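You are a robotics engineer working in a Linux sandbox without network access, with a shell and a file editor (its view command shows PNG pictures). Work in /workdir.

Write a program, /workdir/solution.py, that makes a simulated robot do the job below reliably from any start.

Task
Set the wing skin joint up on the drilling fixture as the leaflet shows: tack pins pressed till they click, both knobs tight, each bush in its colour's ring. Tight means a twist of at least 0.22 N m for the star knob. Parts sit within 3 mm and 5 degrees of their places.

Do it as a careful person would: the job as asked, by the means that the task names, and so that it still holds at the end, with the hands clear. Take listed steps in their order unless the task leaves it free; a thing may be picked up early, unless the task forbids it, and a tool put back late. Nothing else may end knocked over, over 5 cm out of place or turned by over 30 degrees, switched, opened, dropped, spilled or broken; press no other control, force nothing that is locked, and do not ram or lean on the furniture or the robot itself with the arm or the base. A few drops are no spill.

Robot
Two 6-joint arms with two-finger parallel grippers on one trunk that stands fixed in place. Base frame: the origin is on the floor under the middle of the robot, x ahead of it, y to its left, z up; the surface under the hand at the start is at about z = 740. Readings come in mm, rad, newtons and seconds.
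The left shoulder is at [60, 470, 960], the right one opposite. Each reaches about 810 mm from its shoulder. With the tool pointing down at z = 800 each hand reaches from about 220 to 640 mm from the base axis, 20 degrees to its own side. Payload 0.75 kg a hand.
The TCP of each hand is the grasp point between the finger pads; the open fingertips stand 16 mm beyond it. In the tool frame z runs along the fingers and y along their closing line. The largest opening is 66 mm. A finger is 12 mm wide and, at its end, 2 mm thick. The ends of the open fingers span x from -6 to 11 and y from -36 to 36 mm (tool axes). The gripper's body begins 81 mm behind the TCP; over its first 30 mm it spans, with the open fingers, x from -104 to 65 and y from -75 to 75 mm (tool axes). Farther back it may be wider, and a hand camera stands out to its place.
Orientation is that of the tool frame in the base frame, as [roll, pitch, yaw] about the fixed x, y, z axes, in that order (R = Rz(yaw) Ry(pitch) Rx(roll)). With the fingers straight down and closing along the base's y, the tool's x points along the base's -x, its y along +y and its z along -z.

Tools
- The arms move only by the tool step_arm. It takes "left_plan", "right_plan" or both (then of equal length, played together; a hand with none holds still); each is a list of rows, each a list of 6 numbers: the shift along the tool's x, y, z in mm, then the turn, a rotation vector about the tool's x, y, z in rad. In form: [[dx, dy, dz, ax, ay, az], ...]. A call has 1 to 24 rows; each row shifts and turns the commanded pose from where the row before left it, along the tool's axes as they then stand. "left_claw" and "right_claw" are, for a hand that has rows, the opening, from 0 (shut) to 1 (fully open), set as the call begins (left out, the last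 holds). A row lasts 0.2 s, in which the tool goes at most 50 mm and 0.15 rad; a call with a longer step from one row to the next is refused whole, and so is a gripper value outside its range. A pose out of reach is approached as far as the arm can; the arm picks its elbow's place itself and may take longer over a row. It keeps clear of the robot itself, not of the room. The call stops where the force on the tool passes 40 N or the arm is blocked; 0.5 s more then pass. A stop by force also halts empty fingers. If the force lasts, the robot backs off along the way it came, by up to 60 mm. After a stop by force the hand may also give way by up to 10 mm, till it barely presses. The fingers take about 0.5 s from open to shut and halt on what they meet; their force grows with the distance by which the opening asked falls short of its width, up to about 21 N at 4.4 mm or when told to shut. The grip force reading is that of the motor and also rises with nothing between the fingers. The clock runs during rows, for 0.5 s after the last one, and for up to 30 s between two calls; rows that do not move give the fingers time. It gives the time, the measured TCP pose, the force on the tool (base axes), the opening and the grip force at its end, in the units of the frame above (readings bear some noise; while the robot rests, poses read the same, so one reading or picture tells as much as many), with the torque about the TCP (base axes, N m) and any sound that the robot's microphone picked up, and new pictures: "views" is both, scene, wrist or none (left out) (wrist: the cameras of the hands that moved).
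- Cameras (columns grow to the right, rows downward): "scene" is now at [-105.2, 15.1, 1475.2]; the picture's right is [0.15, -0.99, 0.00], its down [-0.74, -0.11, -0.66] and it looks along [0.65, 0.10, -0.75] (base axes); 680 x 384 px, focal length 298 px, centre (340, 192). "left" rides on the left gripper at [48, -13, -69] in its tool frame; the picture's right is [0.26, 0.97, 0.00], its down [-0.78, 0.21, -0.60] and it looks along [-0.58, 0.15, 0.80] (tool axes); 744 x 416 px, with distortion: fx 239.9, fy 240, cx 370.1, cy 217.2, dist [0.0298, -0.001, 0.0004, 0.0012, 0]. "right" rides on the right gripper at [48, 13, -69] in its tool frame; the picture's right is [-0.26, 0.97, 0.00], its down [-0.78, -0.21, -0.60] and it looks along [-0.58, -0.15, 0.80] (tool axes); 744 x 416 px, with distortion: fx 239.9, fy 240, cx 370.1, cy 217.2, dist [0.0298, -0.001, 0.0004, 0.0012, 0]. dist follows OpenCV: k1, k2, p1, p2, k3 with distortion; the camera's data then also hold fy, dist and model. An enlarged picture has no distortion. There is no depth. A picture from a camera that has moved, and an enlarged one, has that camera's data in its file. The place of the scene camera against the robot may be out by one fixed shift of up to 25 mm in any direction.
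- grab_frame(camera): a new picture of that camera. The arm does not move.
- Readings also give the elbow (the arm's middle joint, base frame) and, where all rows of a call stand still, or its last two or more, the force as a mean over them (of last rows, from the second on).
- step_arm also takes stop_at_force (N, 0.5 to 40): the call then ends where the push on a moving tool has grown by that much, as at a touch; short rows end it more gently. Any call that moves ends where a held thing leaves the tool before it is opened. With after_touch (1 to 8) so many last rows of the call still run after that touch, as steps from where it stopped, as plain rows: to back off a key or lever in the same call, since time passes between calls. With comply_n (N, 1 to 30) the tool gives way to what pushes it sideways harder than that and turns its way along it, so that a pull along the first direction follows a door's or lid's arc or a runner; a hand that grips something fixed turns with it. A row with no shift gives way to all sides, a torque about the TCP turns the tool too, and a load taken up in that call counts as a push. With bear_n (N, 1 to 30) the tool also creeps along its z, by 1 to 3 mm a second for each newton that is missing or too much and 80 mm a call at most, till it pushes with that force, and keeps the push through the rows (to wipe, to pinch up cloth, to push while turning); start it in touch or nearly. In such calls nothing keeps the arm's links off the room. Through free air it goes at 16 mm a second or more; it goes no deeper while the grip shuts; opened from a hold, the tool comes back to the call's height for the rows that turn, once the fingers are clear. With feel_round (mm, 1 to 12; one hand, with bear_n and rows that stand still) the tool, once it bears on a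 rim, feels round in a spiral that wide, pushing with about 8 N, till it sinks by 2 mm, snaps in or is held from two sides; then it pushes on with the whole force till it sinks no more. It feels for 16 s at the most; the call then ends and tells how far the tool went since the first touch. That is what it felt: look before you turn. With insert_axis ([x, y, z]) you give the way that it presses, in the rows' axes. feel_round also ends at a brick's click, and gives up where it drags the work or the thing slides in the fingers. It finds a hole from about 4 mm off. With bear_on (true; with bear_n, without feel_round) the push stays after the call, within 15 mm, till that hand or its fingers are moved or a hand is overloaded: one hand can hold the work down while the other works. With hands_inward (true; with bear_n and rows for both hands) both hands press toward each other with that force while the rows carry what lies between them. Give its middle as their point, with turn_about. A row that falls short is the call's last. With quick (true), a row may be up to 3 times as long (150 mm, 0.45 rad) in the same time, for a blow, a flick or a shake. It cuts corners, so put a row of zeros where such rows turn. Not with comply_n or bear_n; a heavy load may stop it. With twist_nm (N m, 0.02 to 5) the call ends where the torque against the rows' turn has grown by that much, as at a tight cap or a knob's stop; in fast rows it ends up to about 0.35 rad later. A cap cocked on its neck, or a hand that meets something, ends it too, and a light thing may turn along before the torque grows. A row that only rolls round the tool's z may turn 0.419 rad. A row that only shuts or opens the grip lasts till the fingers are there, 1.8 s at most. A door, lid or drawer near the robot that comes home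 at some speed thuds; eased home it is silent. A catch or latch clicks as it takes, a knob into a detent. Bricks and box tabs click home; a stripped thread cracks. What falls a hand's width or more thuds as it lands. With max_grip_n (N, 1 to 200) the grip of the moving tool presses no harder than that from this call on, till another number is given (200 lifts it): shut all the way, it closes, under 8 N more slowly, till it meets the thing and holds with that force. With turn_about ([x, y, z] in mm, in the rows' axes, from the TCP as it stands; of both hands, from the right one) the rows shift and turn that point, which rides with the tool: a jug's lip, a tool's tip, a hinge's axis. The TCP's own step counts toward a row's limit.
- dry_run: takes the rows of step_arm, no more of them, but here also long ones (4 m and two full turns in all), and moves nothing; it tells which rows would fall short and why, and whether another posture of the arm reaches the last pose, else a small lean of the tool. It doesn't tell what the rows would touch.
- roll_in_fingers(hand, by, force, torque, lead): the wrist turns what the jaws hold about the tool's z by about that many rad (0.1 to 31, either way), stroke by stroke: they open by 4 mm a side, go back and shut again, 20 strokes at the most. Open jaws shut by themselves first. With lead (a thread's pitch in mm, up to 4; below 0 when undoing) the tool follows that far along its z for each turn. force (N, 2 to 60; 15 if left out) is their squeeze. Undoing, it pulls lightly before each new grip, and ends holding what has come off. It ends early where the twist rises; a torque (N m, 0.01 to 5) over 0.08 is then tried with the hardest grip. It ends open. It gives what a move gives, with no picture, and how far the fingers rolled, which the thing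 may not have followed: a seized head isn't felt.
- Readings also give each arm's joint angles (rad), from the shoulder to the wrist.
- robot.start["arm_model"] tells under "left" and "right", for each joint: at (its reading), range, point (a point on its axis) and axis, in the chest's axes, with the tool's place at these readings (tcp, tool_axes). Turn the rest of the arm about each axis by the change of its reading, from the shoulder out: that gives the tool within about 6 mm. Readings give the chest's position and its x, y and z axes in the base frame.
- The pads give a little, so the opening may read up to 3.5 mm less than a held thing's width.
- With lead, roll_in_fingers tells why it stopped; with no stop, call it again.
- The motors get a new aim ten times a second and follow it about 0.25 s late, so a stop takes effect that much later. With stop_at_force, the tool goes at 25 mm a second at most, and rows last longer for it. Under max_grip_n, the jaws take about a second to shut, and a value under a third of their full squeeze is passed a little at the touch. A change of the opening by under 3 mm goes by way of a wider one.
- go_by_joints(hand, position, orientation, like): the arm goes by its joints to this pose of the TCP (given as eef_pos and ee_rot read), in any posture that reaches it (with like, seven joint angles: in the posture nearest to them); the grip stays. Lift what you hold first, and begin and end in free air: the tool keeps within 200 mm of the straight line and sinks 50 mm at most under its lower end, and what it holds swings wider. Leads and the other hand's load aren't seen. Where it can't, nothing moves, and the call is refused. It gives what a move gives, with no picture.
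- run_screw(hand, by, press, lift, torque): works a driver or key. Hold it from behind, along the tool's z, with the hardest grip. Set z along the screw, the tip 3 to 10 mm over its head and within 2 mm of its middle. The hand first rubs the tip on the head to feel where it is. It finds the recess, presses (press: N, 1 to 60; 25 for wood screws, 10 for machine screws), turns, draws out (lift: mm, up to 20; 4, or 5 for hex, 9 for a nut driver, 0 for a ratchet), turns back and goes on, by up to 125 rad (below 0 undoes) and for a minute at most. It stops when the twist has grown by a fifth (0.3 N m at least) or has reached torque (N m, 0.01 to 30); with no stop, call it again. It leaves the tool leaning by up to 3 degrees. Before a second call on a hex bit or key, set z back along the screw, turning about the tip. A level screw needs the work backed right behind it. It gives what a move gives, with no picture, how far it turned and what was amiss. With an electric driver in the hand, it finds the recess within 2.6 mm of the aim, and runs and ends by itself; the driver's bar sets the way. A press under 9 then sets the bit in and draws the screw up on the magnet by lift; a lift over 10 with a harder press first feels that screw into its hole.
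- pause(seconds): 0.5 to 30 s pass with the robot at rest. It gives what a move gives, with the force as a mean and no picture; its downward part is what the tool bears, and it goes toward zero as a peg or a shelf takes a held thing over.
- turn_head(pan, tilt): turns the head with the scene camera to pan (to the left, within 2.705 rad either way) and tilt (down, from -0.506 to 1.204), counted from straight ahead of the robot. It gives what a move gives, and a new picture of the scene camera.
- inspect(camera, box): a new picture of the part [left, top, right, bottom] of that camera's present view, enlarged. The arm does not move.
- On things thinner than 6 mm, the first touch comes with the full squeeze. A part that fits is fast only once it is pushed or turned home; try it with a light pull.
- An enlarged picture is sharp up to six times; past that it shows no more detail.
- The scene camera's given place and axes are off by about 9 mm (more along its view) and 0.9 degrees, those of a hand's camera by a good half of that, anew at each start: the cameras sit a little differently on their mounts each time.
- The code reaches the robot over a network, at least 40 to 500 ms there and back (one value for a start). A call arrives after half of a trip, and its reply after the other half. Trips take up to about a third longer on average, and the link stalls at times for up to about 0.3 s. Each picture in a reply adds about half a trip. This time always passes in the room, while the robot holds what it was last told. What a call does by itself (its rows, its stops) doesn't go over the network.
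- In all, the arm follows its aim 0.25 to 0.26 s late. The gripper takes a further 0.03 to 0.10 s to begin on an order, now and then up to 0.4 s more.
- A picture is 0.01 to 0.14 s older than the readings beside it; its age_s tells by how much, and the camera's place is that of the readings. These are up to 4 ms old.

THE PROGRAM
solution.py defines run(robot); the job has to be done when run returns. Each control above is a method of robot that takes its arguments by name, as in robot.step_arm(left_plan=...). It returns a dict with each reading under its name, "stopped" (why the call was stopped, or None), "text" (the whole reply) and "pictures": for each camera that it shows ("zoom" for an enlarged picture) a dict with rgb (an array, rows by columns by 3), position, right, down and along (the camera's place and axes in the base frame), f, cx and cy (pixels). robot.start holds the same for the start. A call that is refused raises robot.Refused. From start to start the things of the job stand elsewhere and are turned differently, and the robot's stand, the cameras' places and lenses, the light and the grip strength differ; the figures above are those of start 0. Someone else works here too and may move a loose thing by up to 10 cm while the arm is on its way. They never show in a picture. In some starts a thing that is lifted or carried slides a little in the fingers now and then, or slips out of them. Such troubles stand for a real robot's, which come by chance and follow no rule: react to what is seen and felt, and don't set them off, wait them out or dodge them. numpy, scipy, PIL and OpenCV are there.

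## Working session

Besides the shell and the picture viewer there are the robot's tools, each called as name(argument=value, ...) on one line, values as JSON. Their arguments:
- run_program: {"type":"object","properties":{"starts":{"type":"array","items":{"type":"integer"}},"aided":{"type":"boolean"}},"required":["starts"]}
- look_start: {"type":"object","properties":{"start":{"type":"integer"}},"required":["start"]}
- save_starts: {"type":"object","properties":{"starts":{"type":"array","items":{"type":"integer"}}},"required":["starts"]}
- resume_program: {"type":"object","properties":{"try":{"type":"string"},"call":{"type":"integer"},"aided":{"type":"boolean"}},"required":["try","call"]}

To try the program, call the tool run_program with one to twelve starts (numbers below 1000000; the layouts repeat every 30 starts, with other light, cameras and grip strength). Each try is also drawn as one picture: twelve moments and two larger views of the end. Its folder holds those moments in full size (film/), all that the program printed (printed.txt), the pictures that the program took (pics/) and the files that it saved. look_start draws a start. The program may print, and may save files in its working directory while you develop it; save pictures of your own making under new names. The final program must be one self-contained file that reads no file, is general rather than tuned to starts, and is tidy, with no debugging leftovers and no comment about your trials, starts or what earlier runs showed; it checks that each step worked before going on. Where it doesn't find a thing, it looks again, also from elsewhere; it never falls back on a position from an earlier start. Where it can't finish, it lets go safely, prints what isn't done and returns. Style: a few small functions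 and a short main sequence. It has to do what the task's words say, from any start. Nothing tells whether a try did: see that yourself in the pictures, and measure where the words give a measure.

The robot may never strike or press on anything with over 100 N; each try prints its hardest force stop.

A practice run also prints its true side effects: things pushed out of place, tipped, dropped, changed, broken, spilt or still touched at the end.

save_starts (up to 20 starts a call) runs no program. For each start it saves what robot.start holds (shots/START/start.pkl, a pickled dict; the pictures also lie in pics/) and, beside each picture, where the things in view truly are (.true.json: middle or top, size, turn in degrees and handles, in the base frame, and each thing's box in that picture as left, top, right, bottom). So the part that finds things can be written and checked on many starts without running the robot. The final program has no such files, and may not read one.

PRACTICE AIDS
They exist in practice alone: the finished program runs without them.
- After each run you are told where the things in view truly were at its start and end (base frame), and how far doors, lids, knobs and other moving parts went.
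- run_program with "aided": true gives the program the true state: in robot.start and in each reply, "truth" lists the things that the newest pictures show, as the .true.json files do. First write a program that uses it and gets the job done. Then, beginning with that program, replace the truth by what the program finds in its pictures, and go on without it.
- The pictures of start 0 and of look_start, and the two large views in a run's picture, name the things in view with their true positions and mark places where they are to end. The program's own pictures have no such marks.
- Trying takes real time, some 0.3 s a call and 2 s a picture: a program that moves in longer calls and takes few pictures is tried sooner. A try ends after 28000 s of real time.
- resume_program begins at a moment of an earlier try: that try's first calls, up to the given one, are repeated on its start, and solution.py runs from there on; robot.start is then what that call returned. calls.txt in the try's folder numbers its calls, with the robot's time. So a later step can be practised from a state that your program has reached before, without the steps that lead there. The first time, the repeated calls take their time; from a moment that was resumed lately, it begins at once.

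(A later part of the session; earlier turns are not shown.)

View /workdir/tmp/a.png

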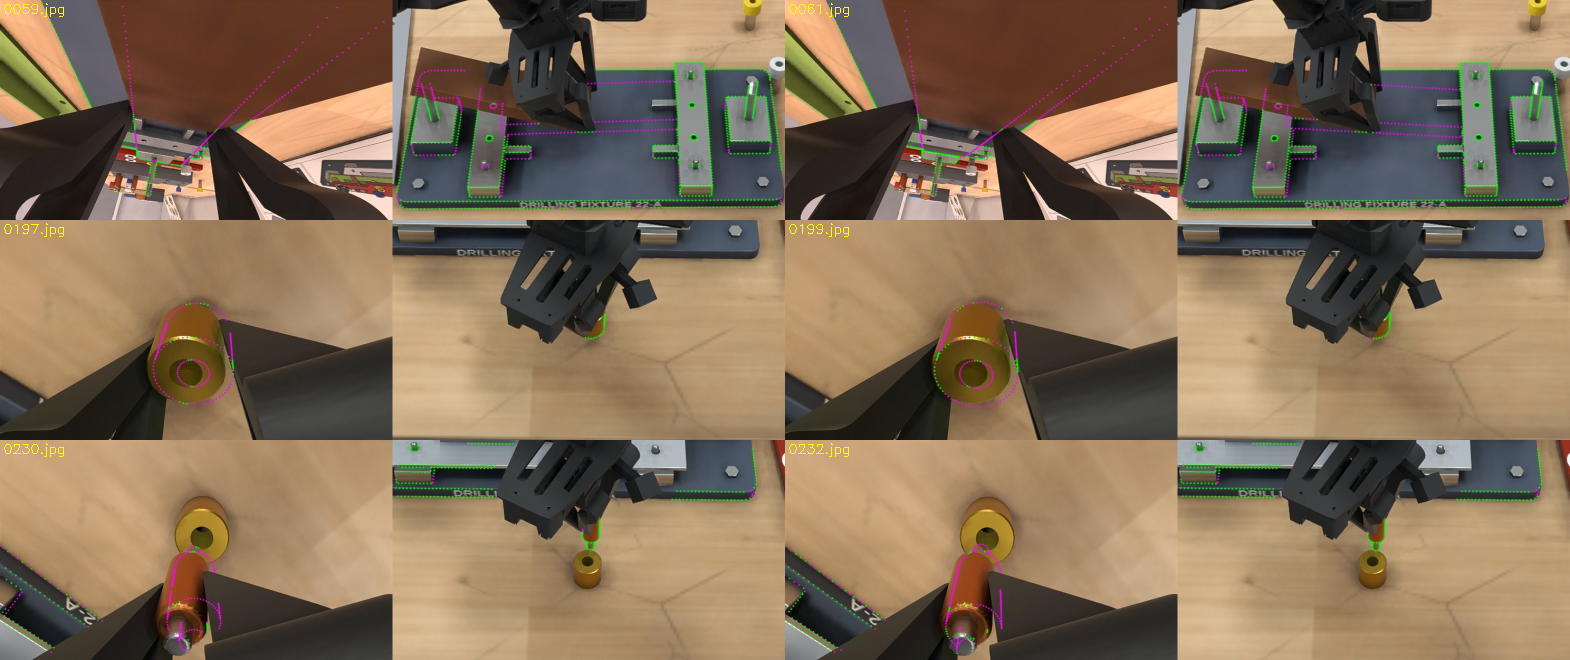

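```bash
cd /workdir && ls src tmp && wc -l src/* && cat src/a_base.py src/b_solid.py src/b_parts.py
```

```text
src:
a_base.py
b_parts.py
b_solid.py
c_fit.py
d_kin.py
e0.py
e1.py
e2.py
e3.py
e_arm.py
f_survey.py
g_cell.py
h_plan.py
i_skills.py
j_main.py
log.py
z_dev.py

tmp:
G.pkl
a.jpg
a.png
b.png
ba.py
base.py
c.png
col.py
dim2.py
dims.py
dr.py
dr2.py
ff.py
fing.py
geo.py
ims.pkl
k1.py
ke.py
ke2.py
kk.py
layout0.pkl
layout1.pkl
layout10.pkl
layout2.pkl
layout3.pkl
layout4.pkl
layout5.pkl
layout6.pkl
layout7.pkl
layout8.pkl
layout9.pkl
leaf.py
lg.py
m.py
o.sh
o1.txt
o2.txt
p3.py
p4.py
p5.py
p6.py
pl.py
pl2.py
scenefits.pkl
st.py
sv.py
sv1.png
sv1.py
sv10.png
sv2.png
sv2.py
sv3.png
sv4.png
sv5.png
sv6.png
sv7.png
sv8.png
sv9.png
t.py
wr.pkl
wr.py
x1.py
x2.py
x3.py
x4.py
xh.py
   70 src/a_base.py
   58 src/b_parts.py
  127 src/b_solid.py
  233 src/c_fit.py
   42 src/d_kin.py
   22 src/e0.py
   31 src/e1.py
   33 src/e2.py
   26 src/e3.py
  197 src/e_arm.py
  128 src/f_survey.py
  108 src/g_cell.py
  126 src/h_plan.py
  177 src/i_skills.py
  105 src/j_main.py
   18 src/log.py
   76 src/z_dev.py
 1577 total
"""Sets the wing skin joint up on the drilling fixture.

Every part has a solid model whose edges are fitted to the pictures. The fits tell where the
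parts lie, how they sit in the fingers and where the hands truly are. Units: mm, rad, N.
"""
import functools
import itertools

import cv2
import numpy as np
from scipy.ndimage import gaussian_filter1d, maximum_filter1d
from scipy.spatial import ConvexHull
from scipy.spatial.transform import Rotation

cv2.setNumThreads(1)
norm, inv = np.linalg.norm, np.linalg.inv
UP = np.array([0., 0., 1.])
TABLE = 740.


class Trouble(Exception):
    """A step did not work."""


# ---------------------------------------------------------------- poses

def turn(vector):
    return cv2.Rodrigues(np.array(vector, float))[0]


def turn_of(matrix):
    return Rotation.from_matrix(matrix).as_rotvec()


def pose(place=(0, 0, 0), axes=np.eye(3)):
    out = np.eye(4)
    out[:3, :3], out[:3, 3] = axes, place
    return out


def flat(x, y, z, yaw=0.):
    return pose((x, y, z), turn(UP * yaw))


def apply(frame, points):
    return np.asarray(points) @ frame[:3, :3].T + frame[:3, 3]


def shifted(frame, by):
    return pose(frame[:3, 3] + by, frame[:3, :3])


def nudged(frame, twist):
    """The frame shifted and turned about its own origin, along the base's axes."""
    return pose(frame[:3, 3] + twist[:3], turn(twist[3:]) @ frame[:3, :3])


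def gap(start, end):
    """The twist that nudges one frame onto another."""
    return np.r_[end[:3, 3] - start[:3, 3], turn_of(end[:3, :3] @ start[:3, :3].T)]


def yaw_of(frame):
    return np.arctan2(frame[1, 0], frame[0, 0])


def unit(vectors):
    return vectors / (norm(vectors, axis=-1, keepdims=True) + 1e-12)


# ---------------------------------------------------------------- solid models

COLOURS = dict(wood=(215, 170, 125), plate=(76, 83, 96), steel=(144, 141, 137), alu=(168, 166, 168),
               green=(144, 167, 86), red=(157, 46, 33), brown=(145, 94, 66), blue=(71, 100, 192),
               yellow=(250, 212, 59), white=(255, 253, 250), brass=(165, 120, 36), copper=(165, 75, 28),
               black=(55, 55, 57), grey=(100, 102, 106), hole=(50, 35, 28), paper=(215, 212, 198))


class Hull:
    """A convex solid."""

    def __init__(self, points, colour, edges=True):
        self.points = np.array(points, float)
        self.colour, self.has_edges = colour, edges
        hull = ConvexHull(self.points)
        self.planes = np.unique(hull.equations.round(6), axis=0)
        self.middle = self.points.mean(0)
        self.reach = norm(self.points - self.middle, axis=1).max()
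        self.lines = [self.points[list(set(hull.simplices[i]) & set(hull.simplices[j]))]
                      for i in range(len(hull.simplices)) for j in hull.neighbors[i]
                      if i < j and hull.equations[i, :3] @ hull.equations[j, :3] < .9]

    def edges(self, eye, step):
        return [along_line(a, b, step) for a, b in self.lines]

    def hit(self, eye, rays):
        """Distance along each ray to the surface, and the normal's upward part there."""
        slope = rays @ self.planes[:, :3].T + 1e-12
        far = -(self.planes[:, :3] @ eye + self.planes[:, 3]) / slope
        entry = np.where(slope < 0, far, -np.inf)
        near = entry.max(1)
        inside = (near <= np.where(slope > 0, far, np.inf).min(1)) & (near > 0)
        return np.where(inside, near, np.inf), self.planes[entry.argmax(1), :3]


class Rod:
    """An upright cylinder; with no height it is a painted ring or a hole's mouth."""

    def __init__(self, x, y, radius, low, high, colour, edges='tsb'):
        self.xy, self.radius, self.low, self.high = np.array([x, y], float), radius, low, high
        self.colour, self.has_edges, self.lines = colour, edges, []
        self.middle = np.r_[x, y, (low + high) / 2]
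        self.reach = np.hypot(radius, (high - low) / 2)
        self.points = np.array([(x + radius * np.cos(a), y + radius * np.sin(a), z)
                                for a in np.arange(16) * np.pi / 8 for z in (low, high)])

    def edges(self, eye, step):
        angle = np.linspace(0, 2 * np.pi, int(np.clip(8 * self.radius / step, 10, 60)), endpoint=False)
        out = np.c_[np.cos(angle), np.sin(angle), 0 * angle]
        found = [(np.r_[self.xy, z] + self.radius * out, np.cross(UP, out))
                 for z, key in ((self.high, 't'), (self.low, 'b')) if key in self.has_edges]
        dx, dy = eye[:2] - self.xy
        if 's' in self.has_edges and np.hypot(dx, dy) > 1.2 * self.radius:
            for side in (-1, 1):
                a = np.arctan2(dy, dx) + side * np.arccos(self.radius / np.hypot(dx, dy))
                xy = self.xy + self.radius * np.array([np.cos(a), np.sin(a)])
                found.append(along_line(np.r_[xy, self.low], np.r_[xy, self.high], step * .7))
        return found

    def hit(self, eye, rays):
        off = eye[:2] - self.xy
        a, b = (rays[:, :2] ** 2).sum(1) + 1e-12, rays[:, :2] @ off
        square = b * b - a * (off @ off - self.radius ** 2)
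        root = np.sqrt(np.abs(square))
        caps = np.sort((np.array([self.low, self.high]) - eye[2]) / (rays[:, 2:] + 1e-12), axis=1)
        wall = (-b - root) / a
        near = np.maximum(wall, caps[:, 0])
        inside = (square > 0) & (near <= np.minimum((root - b) / a, caps[:, 1])) & (near > 0)
        radial = np.c_[(off + rays[:, :2] * wall[:, None]) / self.radius, 0 * a]
        return np.where(inside, near, np.inf), np.where((wall > caps[:, 0])[:, None], radial, -np.sign(rays[:, 2:]) * UP)


def along_line(a, b, step):
    count = int(norm(b - a) / step + .4)
    share = (np.arange(count)[:, None] + .5) / max(count, 1)
    return a + share * (b - a), np.tile(unit(b - a), (count, 1))


def box(x, y, length, width, low, high, colour, edges=True):
    corners = itertools.product((x - length / 2, x + length / 2), (y - width / 2, y + width / 2), (low, high))
    return Hull(list(corners), colour, edges)


def disc(x, y, radius, z, colour='hole', layer=2):
    return Rod(x, y, radius, z - .05, z + .02 * layer, colour, 't')


class Body:
    """A rigid thing made of solids. Its frame is given in its parent's, if it has one."""

    def __init__(self, kind, frame=np.eye(4), parent=None):
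        self.kind, self.local, self.parent = kind, frame, parent

    @property
    def solids(self):
        return MODELS.get(self.kind, [])

    @property
    def frame(self):
        return self.parent.frame @ self.local if self.parent else self.local

    @frame.setter
    def frame(self, value):
        self.local = inv(self.parent.frame) @ value if self.parent else value

    @property
    def place(self):
        return self.frame[:3, 3]

    def attach(self, parent):
        frame, self.parent = self.frame, parent
        self.frame = frame

    def rides_on(self, other):
        return self is other or bool(self.parent and self.parent.rides_on(other))

    def outline(self, step=12):
        return apply(self.frame, outline_of(self.kind, step))


@functools.lru_cache(None)
def outline_of(kind, step):
    """Points all along the edges of a model."""
    return np.concatenate([solid.points for solid in MODELS[kind]]
                          + [along_line(a, b, step)[0] for solid in MODELS[kind] for a, b in solid.lines])


SIDES = (-1, 1)
CORNERS = list(itertools.product(SIDES, SIDES))
RINGS = [(-50, 16, 'yellow'), (50, -16, 'yellow'), (50, 16, 'blue'), (-50, -16, 'blue'),
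         (0, 16, 'white'), (0, -16, 'white')]
LONG = dict(board=85, skin=100, stringer=155, jig=155)
BUSHES = ('blue', 'yellow', 'white')
BLOCK_HOLES = list(itertools.product((-92, -46, 0, 46, 92), (-25, 25)))


def fixture_model():
    solids = [Hull([(x * (185 - a), y * (85 - b), z) for x, y in CORNERS for a, b in ((0, 10), (10, 0), (3, 3))
                    for z in (0, 11.8)], 'plate')]
    for x in SIDES:
        solids += [box(100 * x, 0, 30, 160, 11.8, 28, 'steel'), box(155 * x, 0, 40, 58, 11.8, 31.7, 'steel'),
                   Rod(155 * x, 0, 3.9, 31.7, 88, 'steel', 's')]
    for x, y in CORNERS:
        solids += [disc(100 * x, 21 * y, 3.2, 28), Rod(100 * x, 58 * y, 3, 28, 37.5, 'steel', 's'),
                   box(72.5 * x, 30 * y, 25, 8, 11.8, 22, 'steel'), Rod(166 * x, 66 * y, 5.3, 12, 16, 'steel', '')]
    return solids


def knob_model():
    lobe = ((0, 0), (-np.pi / 6, 14.2), (-.22, 18.2), (0, 20), (.22, 18.2), (np.pi / 6, 14.2))
    return [Hull([(r * np.cos(a + k * np.pi / 3), r * np.sin(a + k * np.pi / 3), z) for a, r in lobe for z in (11, 26)],
                 'black') for k in range(6)] + [Rod(0, 0, 10, 0, 11, 'steel', 's'), disc(0, 0, 4, 26)]


def finger_model(side):
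    tip = itertools.product((-2.2, 7.9), (0, 1.37 * side), (16,))
    middle = itertools.product((-18.45, 16.85), (4.4 * side, 22.2 * side), (-30,))
    root = [(x, y * side, z) for x, z in ((-18, -29), (18.5, -29), (26, -41), (-24, -55), (28, -50), (-22, -85), (19, -85))
            for y in (2.5, 27)]
    return [Hull([*tip, *middle], 'black'), Hull(root, 'black', False)]


MODELS = {
    'fixture': fixture_model(),
    'board': [box(0, 0, 168.6, 49.3, 0, 15.2, 'brown')],
    'skin': [box(0, 0, 250, 74.8, 0, 3.6, 'alu'), box(0, 12, 160, 3.9, 3.6, 23.5, 'alu')]
            + [disc(100 * x, y, 3.4, 3.6) for x in SIDES for y in (20, -17)],
    'stringer': [box(0, 0, 344, 58.2, 0, 3.7, 'green'), box(0, 0, 250, 3.8, 3.7, 23.4, 'green')]
                + [disc(100 * x, 21 * y, 3.4, 3.7) for x, y in CORNERS] + [disc(155 * x, 0, 4.4, 3.7) for x in SIDES],
    'jig': [box(0, 0, 150, 58, 0, 12, 'red'), box(0, 0, 344, 22, 0, 12, 'red')] + [disc(155 * x, 0, 4.4, 12) for x in SIDES]
           + [disc(x, y, 12.4, 12, colour, 1) for x, y, colour in RINGS] + [disc(x, y, 6.8, 12) for x, y, _ in RINGS],
    'block': [box(0, 0, 228, 92, 0, 32, 'grey')] + [disc(x, y, 7.1, 32) for x, y in BLOCK_HOLES],
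    'pin': [Rod(0, 0, 6.35, 17.7, 51, 'copper'), Rod(0, 0, 3.1, 51, 59.5, 'steel', 'st'), Rod(0, 0, 2.8, 1, 18, 'steel', 'sb')],
    'spacer': [Rod(0, 0, 11, 0, 24, 'brass'), disc(0, 0, 4.4, 24)],
    'knob': knob_model(),
    'leaflet': [Hull([(x, y + z * .52, z) for x in (-213, 213) for y in (0, 4) for z in (low, low + 52)], 'paper')
                for low in range(0, 260, 52)],
    'palm': [box(0, 0, 50, 150, -115, -81, 'black', False), box(50, 0, 30, 56, -111, -62, 'black', False),
             box(-62, 0, 84, 50, -150, -81, 'black', False), box(0, 0, 64, 64, -230, -110, 'black', False)],
    'link': [box(0, 0, 76, 76, -30, 330, 'black', False)],
    **{('finger', side): finger_model(side) for side in SIDES},
    **{colour: [Rod(0, 0, 10, 29, 42, colour), Rod(0, 0, 6, 0, 29, 'steel', 's'), disc(0, 0, 3.3, 42)] for colour in BUSHES},
}
```

```bash
cd /workdir && cat src/e_arm.py src/i_skills.py
```

```text
# ---------------------------------------------------------------- the arms

PINCH = np.array([2.8, 0., 11.])
WIDEST = 66.
STRETCH = 592.
LAG = np.array([-.006, -.009, 0, 0, -.003, 0])
REVERSAL = np.array([0, -.023, -.021, 0, .009, 0])
EASING = tuple(np.linspace(1, 0, 15) ** 2)


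class Relief:
    """The heights of some bodies, seen from above."""

    def __init__(self, bodies, middle=(550, 0), reach=900, cell=4.):
        self.corner, self.cell, self.widened = np.array(middle[:2]) - reach, cell, {}
        self.heights = np.full((int(2 * reach / cell),) * 2, TABLE, np.float32)
        solids = [apply(body.frame, solid.points) for body in bodies for solid in body.solids]
        for corners in sorted(solids, key=lambda corners: corners[:, 2].max()):
            paint(self.heights, (corners[:, :2] - self.corner) / cell, corners[:, 2].max())

    def clearance(self, points, margin):
        """How high the points are, at the least, above all that is within a margin of them."""
        if margin not in self.widened:
            size = 2 * round(margin / self.cell) + 1
            self.widened[margin] = cv2.dilate(self.heights, cv2.getStructuringElement(cv2.MORPH_ELLIPSE, (size, size)))
        at = np.clip(np.rint((points[..., :2] - self.corner) / self.cell), 0, len(self.heights) - 1).astype(int)
        return (points[..., 2] - self.widened[margin][at[..., 1], at[..., 0]]).min(-1)


def between(start, end, share):
    return nudged(start, gap(start, end) * share)


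class Arm:
    """An arm with soft joints. Its readings are off, and a Kalman filter learns by how much from its camera."""

    def __init__(self, cell, name, side):
        self.cell, self.name, self.side = cell, name, side
        self.shoulder = np.array([60., 470. * side, 960.])
        self.home = pose((340, 500 * side, 1060), hand_axes(0, 0))
        self.hand, self.links = Body('palm'), [Body('link'), Body('link')]
        self.fingers = [Body(('finger', side), parent=self.hand) for side in SIDES]
        self.errors, self.doubt = np.zeros(21), np.eye(21)
        self.reading, self.command, self.rest, self.lost, self.held = self.home, None, None, True, None
        self.read(cell.robot.start)
        self.lens = cell.robot.start['pictures'][name]
        self.camera = Body('camera', inv(self.reading) @ camera_frame(self.lens), self.hand)

    def joints(self, frame):
        return joints_for(self.shoulder, frame)[0]

    def effects(self, reading):
        """How far each of the errors moves the hand off a reading: of the joints, tool, base and a local rest."""
        return np.c_[jacobian(self.shoulder, self.joints(reading)) * (.02, .02, .025, .05, .04, .06),
                     loose(3, 1, reading[:3, :3]), loose((14, 14, 4), 0), loose(.7, .25)]

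    def read(self, reply):
        reading = pose(reply[self.name + '_eef_pos'], Rotation.from_euler('xyz', reply[self.name + '_ee_rot']).as_matrix())
        kept = np.r_[np.ones(15), np.full(6, np.exp(-norm(gap(self.reading, reading) * np.repeat((1, 200), 3)) / 200))]
        self.errors, self.doubt = kept * self.errors, np.outer(kept, kept) * self.doubt + np.diag(1 - kept ** 2)
        self.reading, self.width = reading, reply[self.name + '_grip_width']
        self.force, self.angles = np.array(reply[self.name + '_ft_force']), reply[self.name + '_joint angles']
        self.hand.frame = nudged(reading, self.effects(reading) @ self.errors)
        for finger, side in zip(self.fingers, SIDES):
            finger.local = pose((0, side * self.width / 2, 0))
        frames = links(self.shoulder, self.joints(self.hand.frame))
        self.links[0].frame, self.links[1].frame = frames[1], frames[3]

    def prior(self):
        effects = self.effects(self.reading)
        return np.linalg.cholesky(effects @ self.doubt @ effects.T + np.diag(np.repeat((.2, .001), 3)) ** 2)

    def learn(self, fit):
        effects, before = self.effects(self.reading), fit.free[self.hand] @ fit.free[self.hand].T
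        gain = self.doubt @ effects.T @ inv(before)
        self.errors = self.errors + gain @ gap(fit.first[self.hand], self.hand.frame)
        self.doubt = self.doubt - gain @ (before - fit.spread(self.hand)) @ gain.T

    def reading_at(self, frame):
        reading = frame
        for _ in range(3):
            reading = nudged(frame, -self.effects(reading) @ self.errors)
        return reading

    def twist(self, reading, turns):
        return jacobian(self.shoulder, self.joints(reading)) @ turns

    def command_for(self, frame):
        reading = self.reading_at(frame)
        return nudged(reading, self.twist(reading, LAG))

    def way_to(self, body, goal):
        """The change of the reading that brings the hand, or what it holds, onto a frame."""
        return gap(self.reading, self.reading_at(goal @ inv(body.frame) @ self.hand.frame))

    def poised(self, upward):
        """The command under which friction just keeps the arm from sinking (0) or from rising (1)."""
        return nudged(self.reading, self.rest + upward * self.twist(self.reading, REVERSAL))

    def anchor(self):
        """Rows only shift the commanded pose; in free air, this sets it to a known one."""
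        if self.lost:
            self.rest, self.lost = self.twist(self.reading, LAG), False
            self.command = self.poised(0)
            self.cell.call('go_by_joints', hand=self.name, position=self.command[:3, 3].tolist(), like=self.angles,
                           orientation=Rotation.from_matrix(self.command[:3, :3]).as_euler('xyz').tolist())

    def row_to(self, frame):
        """The row that takes the command to a frame, rounded as the robot does."""
        step = inv(self.command) @ frame
        shift, angles = step[:3, 3].round(1), np.radians(np.degrees(turn_of(step[:3, :3])).round(2))
        self.command = self.command @ pose(shift, turn(angles))
        return [*shift.tolist(), *angles.tolist()]

    def send(self, commands, opening=None, **options):
        """Leads the commanded pose through some frames; tells why that stopped early, if it did."""
        path = []
        for start, end in zip([self.command] + commands, commands):
            count = int(max(norm(gap(start, end)[:3]) / 45, norm(gap(start, end)[3:]) / .14)) + 1
            path += [between(start, end, (i + 1) / count) for i in range(count)]
        if opening is not None:
            options[self.name + '_claw'] = float(np.clip(opening / WIDEST, 0, 1))
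        for first in range(0, len(path), 24):
            options[self.name + '_plan'] = [self.row_to(frame) for frame in path[first:first + 24]]
            stopped = self.cell.call('step_arm', **options)['stopped']
            if stopped or 'bear_n' in options:
                self.command, self.lost = self.poised(0), True
                return stopped

    def move(self, commands, opening=None, **options):
        """As send, where nothing is expected in the way."""
        stopped = self.send(commands, opening, **options)
        if stopped:
            raise Trouble(f'the {self.name} arm stopped: {stopped}')

    def grip(self, opening, **options):
        return self.send([self.command] * 4, opening, **options)

    def route(self, goal):
        """Frames that lead up, across above all that is in the way, and down to just above the goal."""
        relief = Relief([thing for thing in self.cell.things if thing is not self.held])
        carried = [self.hand, *self.fingers] + [self.held] * bool(self.held)
        points = apply(inv(self.hand.frame), np.concatenate([body.outline() for body in carried]))
        start, end = self.joints(self.hand.frame), self.joints(goal)
        count = int(max(norm(gap(self.hand.frame, goal)[:3]) / 28, np.abs(end - start).max() / .09)) + 3
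        shares, routes = (1 - np.cos(np.linspace(0, np.pi, count))) / 2, []
        for bend in (0, .15, .3, .45):
            frames = [links(self.shoulder, start + (end - start) * share
                            + bend * np.sin(np.pi * share) * np.array([0, -1, 1.4, 0, 0, 0]))[-1] for share in shares]
            needed = np.array([frame[2, 3] + max(45 - relief.clearance(apply(frame, points), 20), 0) for frame in frames])
            heights = np.minimum(np.maximum.accumulate(needed), np.maximum.accumulate(needed[::-1])[::-1])
            heights = maximum_filter1d(heights, 3)
            routes.append((heights.max() + 100 * bend, [shifted(f, UP * (z - f[2, 3])) for f, z in zip(frames, heights)]))
        return min(routes, key=lambda route: route[0])[1]

    def land(self, before, last, opening=None):
        """Comes down onto a commanded pose so that each joint's friction ends up on the same side every time."""
        sides = np.sign(self.joints(shifted(last, UP)) - self.joints(last))[[2, 2, 3, 2, 5]]
        back = np.r_[UP * 24, 0, 0, 0] + self.twist(last, np.r_[.018, sides * (-.012, .024, .012, -.012, .016)])
        self.move(before + [nudged(last, back * share) for share in (.6, 1)[:2 * (not before)] + EASING], opening)
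        self.rest = gap(self.reading, self.command)

    def travel(self, goal, opening=None):
        self.anchor()
        commands = [self.command_for(frame) for frame in self.route(goal)]
        up = [shifted(self.command, UP * z) for z in np.arange(8, commands[0][2, 3] - self.command[2, 3], 16)]
        self.land(up + commands, self.command_for(goal), opening)

    def settle(self, body, goal, tolerance):
        """Brings the hand, or what it holds, onto a frame."""
        half = LONG.get(body.kind, 0)
        slack = np.array([.006, .006, 0] if half else [.012, .012, .03])
        for tries in range(8):
            miss = gap(body.frame, goal)
            off = max(norm(miss[:2] + np.cross(miss[3:], goal[:3, 0] * half * side)[:2]) for side in SIDES)
            note(f'settle {body.kind} off {off:.2f} miss {miss[:3].round(1)} {(miss[3:] * 1e3).round()}')  #dev
            if off < tolerance * (1 + tries / 8) and -12 < miss[2] < 2.5 and norm(miss[3:5]) < .025:
                return
            miss[3:] -= np.clip(miss[3:], -slack, slack)
            miss *= 1 if tries == 0 else .7 if tries == 1 else .5
            self.land([], nudged(self.poised(0), self.way_to(body, nudged(body.frame, miss))))

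    def slide(self, height, lead=12):
        """Straight up or down by a height, or till something holds the soft arm back by the lead. Tells what is left."""
        way = self.way_to(self.hand, shifted(self.hand.frame, UP * height)) / abs(height)
        start, level, sent, left = self.poised(height > 0), self.reading[2, 3], 0, abs(height)
        while left > 1.5 + (height > 0) * 3 and sent + left - abs(height) < lead - 2.5:
            step = min(lead - (sent + left - abs(height)), left)
            self.move([nudged(start, way * (sent + step * share)) for share in (.05, .25, .5, .7, .9, 1)])
            sent, left = sent + step, abs(height) - (self.reading[2, 3] - level) * np.sign(height)
        return left

    def feel(self, force, reach=4):
        """Presses straight down and feels round for a hole."""
        self.send([self.command] * 2, bear_n=force, feel_round=reach, insert_axis=(-self.hand.frame[2, :3]).tolist())


# ---------------------------------------------------------------- taking and setting down

ROLL = .32


def focus(body, frame):
    """Points that a picture has to take in to show a part at a frame, and what is next to it."""
    reach, top = LONG.get(body.kind, 0) + 15, outline_of(body.kind, 12)[:, 2].max() + 18
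    return np.r_[around(frame[:3, 3] + UP * 15, 48), apply(frame, [(-reach, 0, 0), (reach, 0, 0), (0, 0, top)])]


def pick(cell, arm, part, grasp, opening):
    hand = part.frame @ grasp
    above = part.outline()[:, 2].max() - hand[2, 3] + 22
    arm.travel(shifted(hand, UP * (above + 10)), opening)
    prior = loose((1.5, 1.5, .3), (1.5, 1.5, 0)) if part.kind == 'pin' else on_bench(part, 1.5, 1 if part.kind in LONG else 5)
    fit = cell.look(arm, focus(part, part.frame), [part], {part: prior})
    if fit.support(part)[0] < .4:
        fit.undo()
        raise Trouble(f'the {part.kind} is not where it was')
    arm.learn(fit)
    hand = part.frame @ grasp
    arm.settle(arm.hand, shifted(hand, UP * above), 1.3)
    if arm.slide(hand[2, 3] - arm.hand.place[2]) > 4:
        raise Trouble(f'the fingers met something above the {part.kind}')
    arm.grip(0)
    note(f'pick width {arm.width} miss {gap(arm.hand.frame, hand).round(3)}')  #dev
    if not -4.5 < arm.width - GRIPS[part.kind][1] < 4:
        raise Trouble(f'the fingers missed the {part.kind}')
    part.attach(arm.hand)
    arm.held = part
    part.local = shifted(part.local, (0, -apply(part.local, GRIPS[part.kind][0])[1], 0))
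    if arm.slide(30, 22) > 12:
        raise Trouble(f'the {part.kind} does not come up')


def in_hand(arm, shift, pitch):
    """The prior of the held part: the jaws fix it across, but it may sit higher, or turned between them."""
    return loose((shift, .5, shift), (1.5, pitch, 1.5), arm.hand.frame[:3, :3], apply(arm.hand.frame, PINCH) - arm.held.place)


def sight(cell, arm, seat):
    """Measures how the held part stands to its seat."""
    part = arm.held
    near = [thing for thing in [cell.things[0]] + cell.placed if seat.support]
    free = {seat.support: on_bench(seat.support, .3, .1)} if seat.support in cell.placed else {}
    for shift, pitch in ((1.2, 2), (4, 10)):
        fit = cell.look(arm, focus(part, shifted(part.frame, -UP * 12)), [part] + near,
                        {part: in_hand(arm, shift, pitch), **free}, from_head=True)
        if fit.support(part)[0] > .45:
            arm.learn(fit)
            note(f'in hand {gap(fit.first[part], part.local).round(3)} hand {gap(fit.first[arm.hand], arm.hand.frame).round(3)}')  #dev
            return
        fit.undo()
    raise Trouble(f'the {part.kind} is not seen in the fingers')


def aim(cell, arm, seat):
    """The seat's frame, turned as suits the arm best."""
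    cost, frame, _ = seat_site(cell, arm.held, seat).best(arm, inv(arm.held.local), (8,))
    if cost == np.inf:
        raise Trouble(f'the {seat.kind} cannot be set down as it sits in the fingers')
    return inv(seat.frame) @ frame


def misses(part, goal):
    """How far the two ends of a part are from their places."""
    ends = np.outer(SIDES, (LONG.get(part.kind, 0), 0, 0))
    return apply(part.frame, ends) - apply(goal, ends)


def heights(part, goal):
    return misses(part, goal)[:, 2]


def catch_studs(cell, arm, seat, goal):
    """Rolled about its length, a bar wedges on a stud's tip, so its other end still bears while that feels for its stud."""
    arm.slide(seat.entry - heights(arm.held, goal).mean() - 8)
    for _ in range(3):
        arm.feel(8, 3)
        sight(cell, arm, seat)
        report(arm, goal, 'felt')  #dev
        if np.abs(misses(arm.held, goal)[:, :2]).max() > 5 or np.ptp(heights(arm.held, goal)) > 16:
            break
        if heights(arm.held, goal).max() < seat.entry - 3.2:
            return True
    return False


def level(arm, goal, lift):
    """Takes the roll out of a held bar."""
    for share in (1 / 3, 1 / 2, 1):
        roll = turn_of((inv(goal) @ arm.held.frame)[:3, :3]) * (share, 0, 0)
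        way = arm.way_to(arm.held, shifted(arm.held.frame @ pose(axes=turn(-roll)), UP * lift))
        arm.move([nudged(arm.command, way * (k + 1) / 6) for k in range(6)])


def push_home(cell, arm, seat, goal):
    """Lowers the held part, feeling round where it is held up; tells whether it got to its seat."""
    part, cell.heard = arm.held, ''
    clicks = part.kind == 'pin' and seat.support.kind == 'fixture'
    stop = seat.entry if part.kind == 'knob' else 0
    for force in (0, 9, 11, 14):
        if force:
            arm.feel(force, 4 if heights(part, goal).mean() > seat.entry - 6 else 2)
        if not force or heights(part, goal).mean() > stop + 7:
            arm.slide(stop - heights(part, goal).mean() - 9)
        if 'snap' in cell.heard:
            return True
        if part.kind in LONG or abs(heights(part, goal).mean()) > 3:
            sight(cell, arm, seat)
        report(arm, goal, f'pushed {force}')  #dev
        if heights(part, goal).max() < 3 and not clicks or stop and force:
            return True
    return False


def insert(cell, arm, seat):
    """Brings the held part over its seat and works it in."""
    part, spin = arm.held, aim(cell, arm, seat)
    on_studs = part.kind in ('stringer', 'jig') and seat.support
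    roll = ROLL * np.sign((seat.frame @ spin)[0, 1]) if on_studs else 0
    mouth = spin @ pose(UP * (seat.entry + 6), turn((roll, 0, 0)))
    arm.travel(shifted(seat.frame @ mouth, UP * 9) @ inv(part.local))
    for _ in range(5):
        sight(cell, arm, seat)
        goal = seat.frame @ spin
        arm.settle(part, seat.frame @ mouth, 1.2 if seat.support else 4)
        caught = not on_studs or catch_studs(cell, arm, seat, goal)
        if on_studs:
            level(arm, goal, -3 if caught else 8)
        if caught and push_home(cell, arm, seat, goal):
            return
        if arm.slide(max(seat.entry + 14 - heights(part, goal).min(), 8), 24) > 8:
            break
        arm.anchor()
    raise Trouble(f'the {part.kind} does not go in')


def screw(cell, arm, seat):
    for _ in range(5):
        reply = cell.call('roll_in_fingers', hand=arm.name, by=31, force=12, torque=.35, lead=1.25)
        arm.command, arm.lost = arm.poised(0), True
        note(f'@ rolled {gap(arm.held.frame, seat.frame)[:3].round(1)} w {arm.width} F {arm.force}')  #dev
        cv2.imwrite(f'dbg/k{DEV["n"]:04d}.jpg', np.hstack([cv2.resize(cell.view(around(seat.frame[:3, 3] + UP * 15, 40), a).rgb, (744, 417)) for a in (arm, None)])[..., ::-1])  #dev
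        if reply['stopped'] and 'twist' in reply['stopped']:
            return


def release(cell, arm, seat):
    part = arm.held
    arm.held = None
    part.attach(None)
    arm.move([arm.poised(.4)] * 2)
    arm.grip(arm.width + 9)
    part.frame = min((seat.frame @ spin for spin in spins(TURNS[part.kind] if part.kind in LONG else 72)),
                     key=lambda frame: norm(gap(frame, part.frame)[3:]))
    arm.slide(part.outline()[:, 2].max() - arm.hand.place[2] + 32, 40)
    fit = cell.look(arm, focus(part, part.frame), [part, cell.things[0]] + cell.placed, {part: loose(1.5, 1 if part.kind in LONG else 3)})
    note(f'released {part.kind} off {gap(fit.first[part], part.frame).round(3)}')  #dev
    arm.learn(fit)
    part.local = fit.first[part]


def carry(cell, part, seat, way):
    cost, arm, grasp, opening = way
    note(f'==== {seat.kind} {part.place.round()} -> {seat.frame[:3, 3].round()} cost {cost:.1f} {arm and (arm.name, np.degrees(np.arccos(-grasp[2, 2] * .9999)).round(), opening)}')  #dev
    if cost == np.inf:
        raise Trouble(f'the {part.kind} is out of reach')
    park(cell, cell.arms[arm.side > 0])
    pick(cell, arm, part, grasp, opening)
    insert(cell, arm, seat)
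    if part.kind == 'knob' and seat.support:
        screw(cell, arm, seat)
    release(cell, arm, seat)
```

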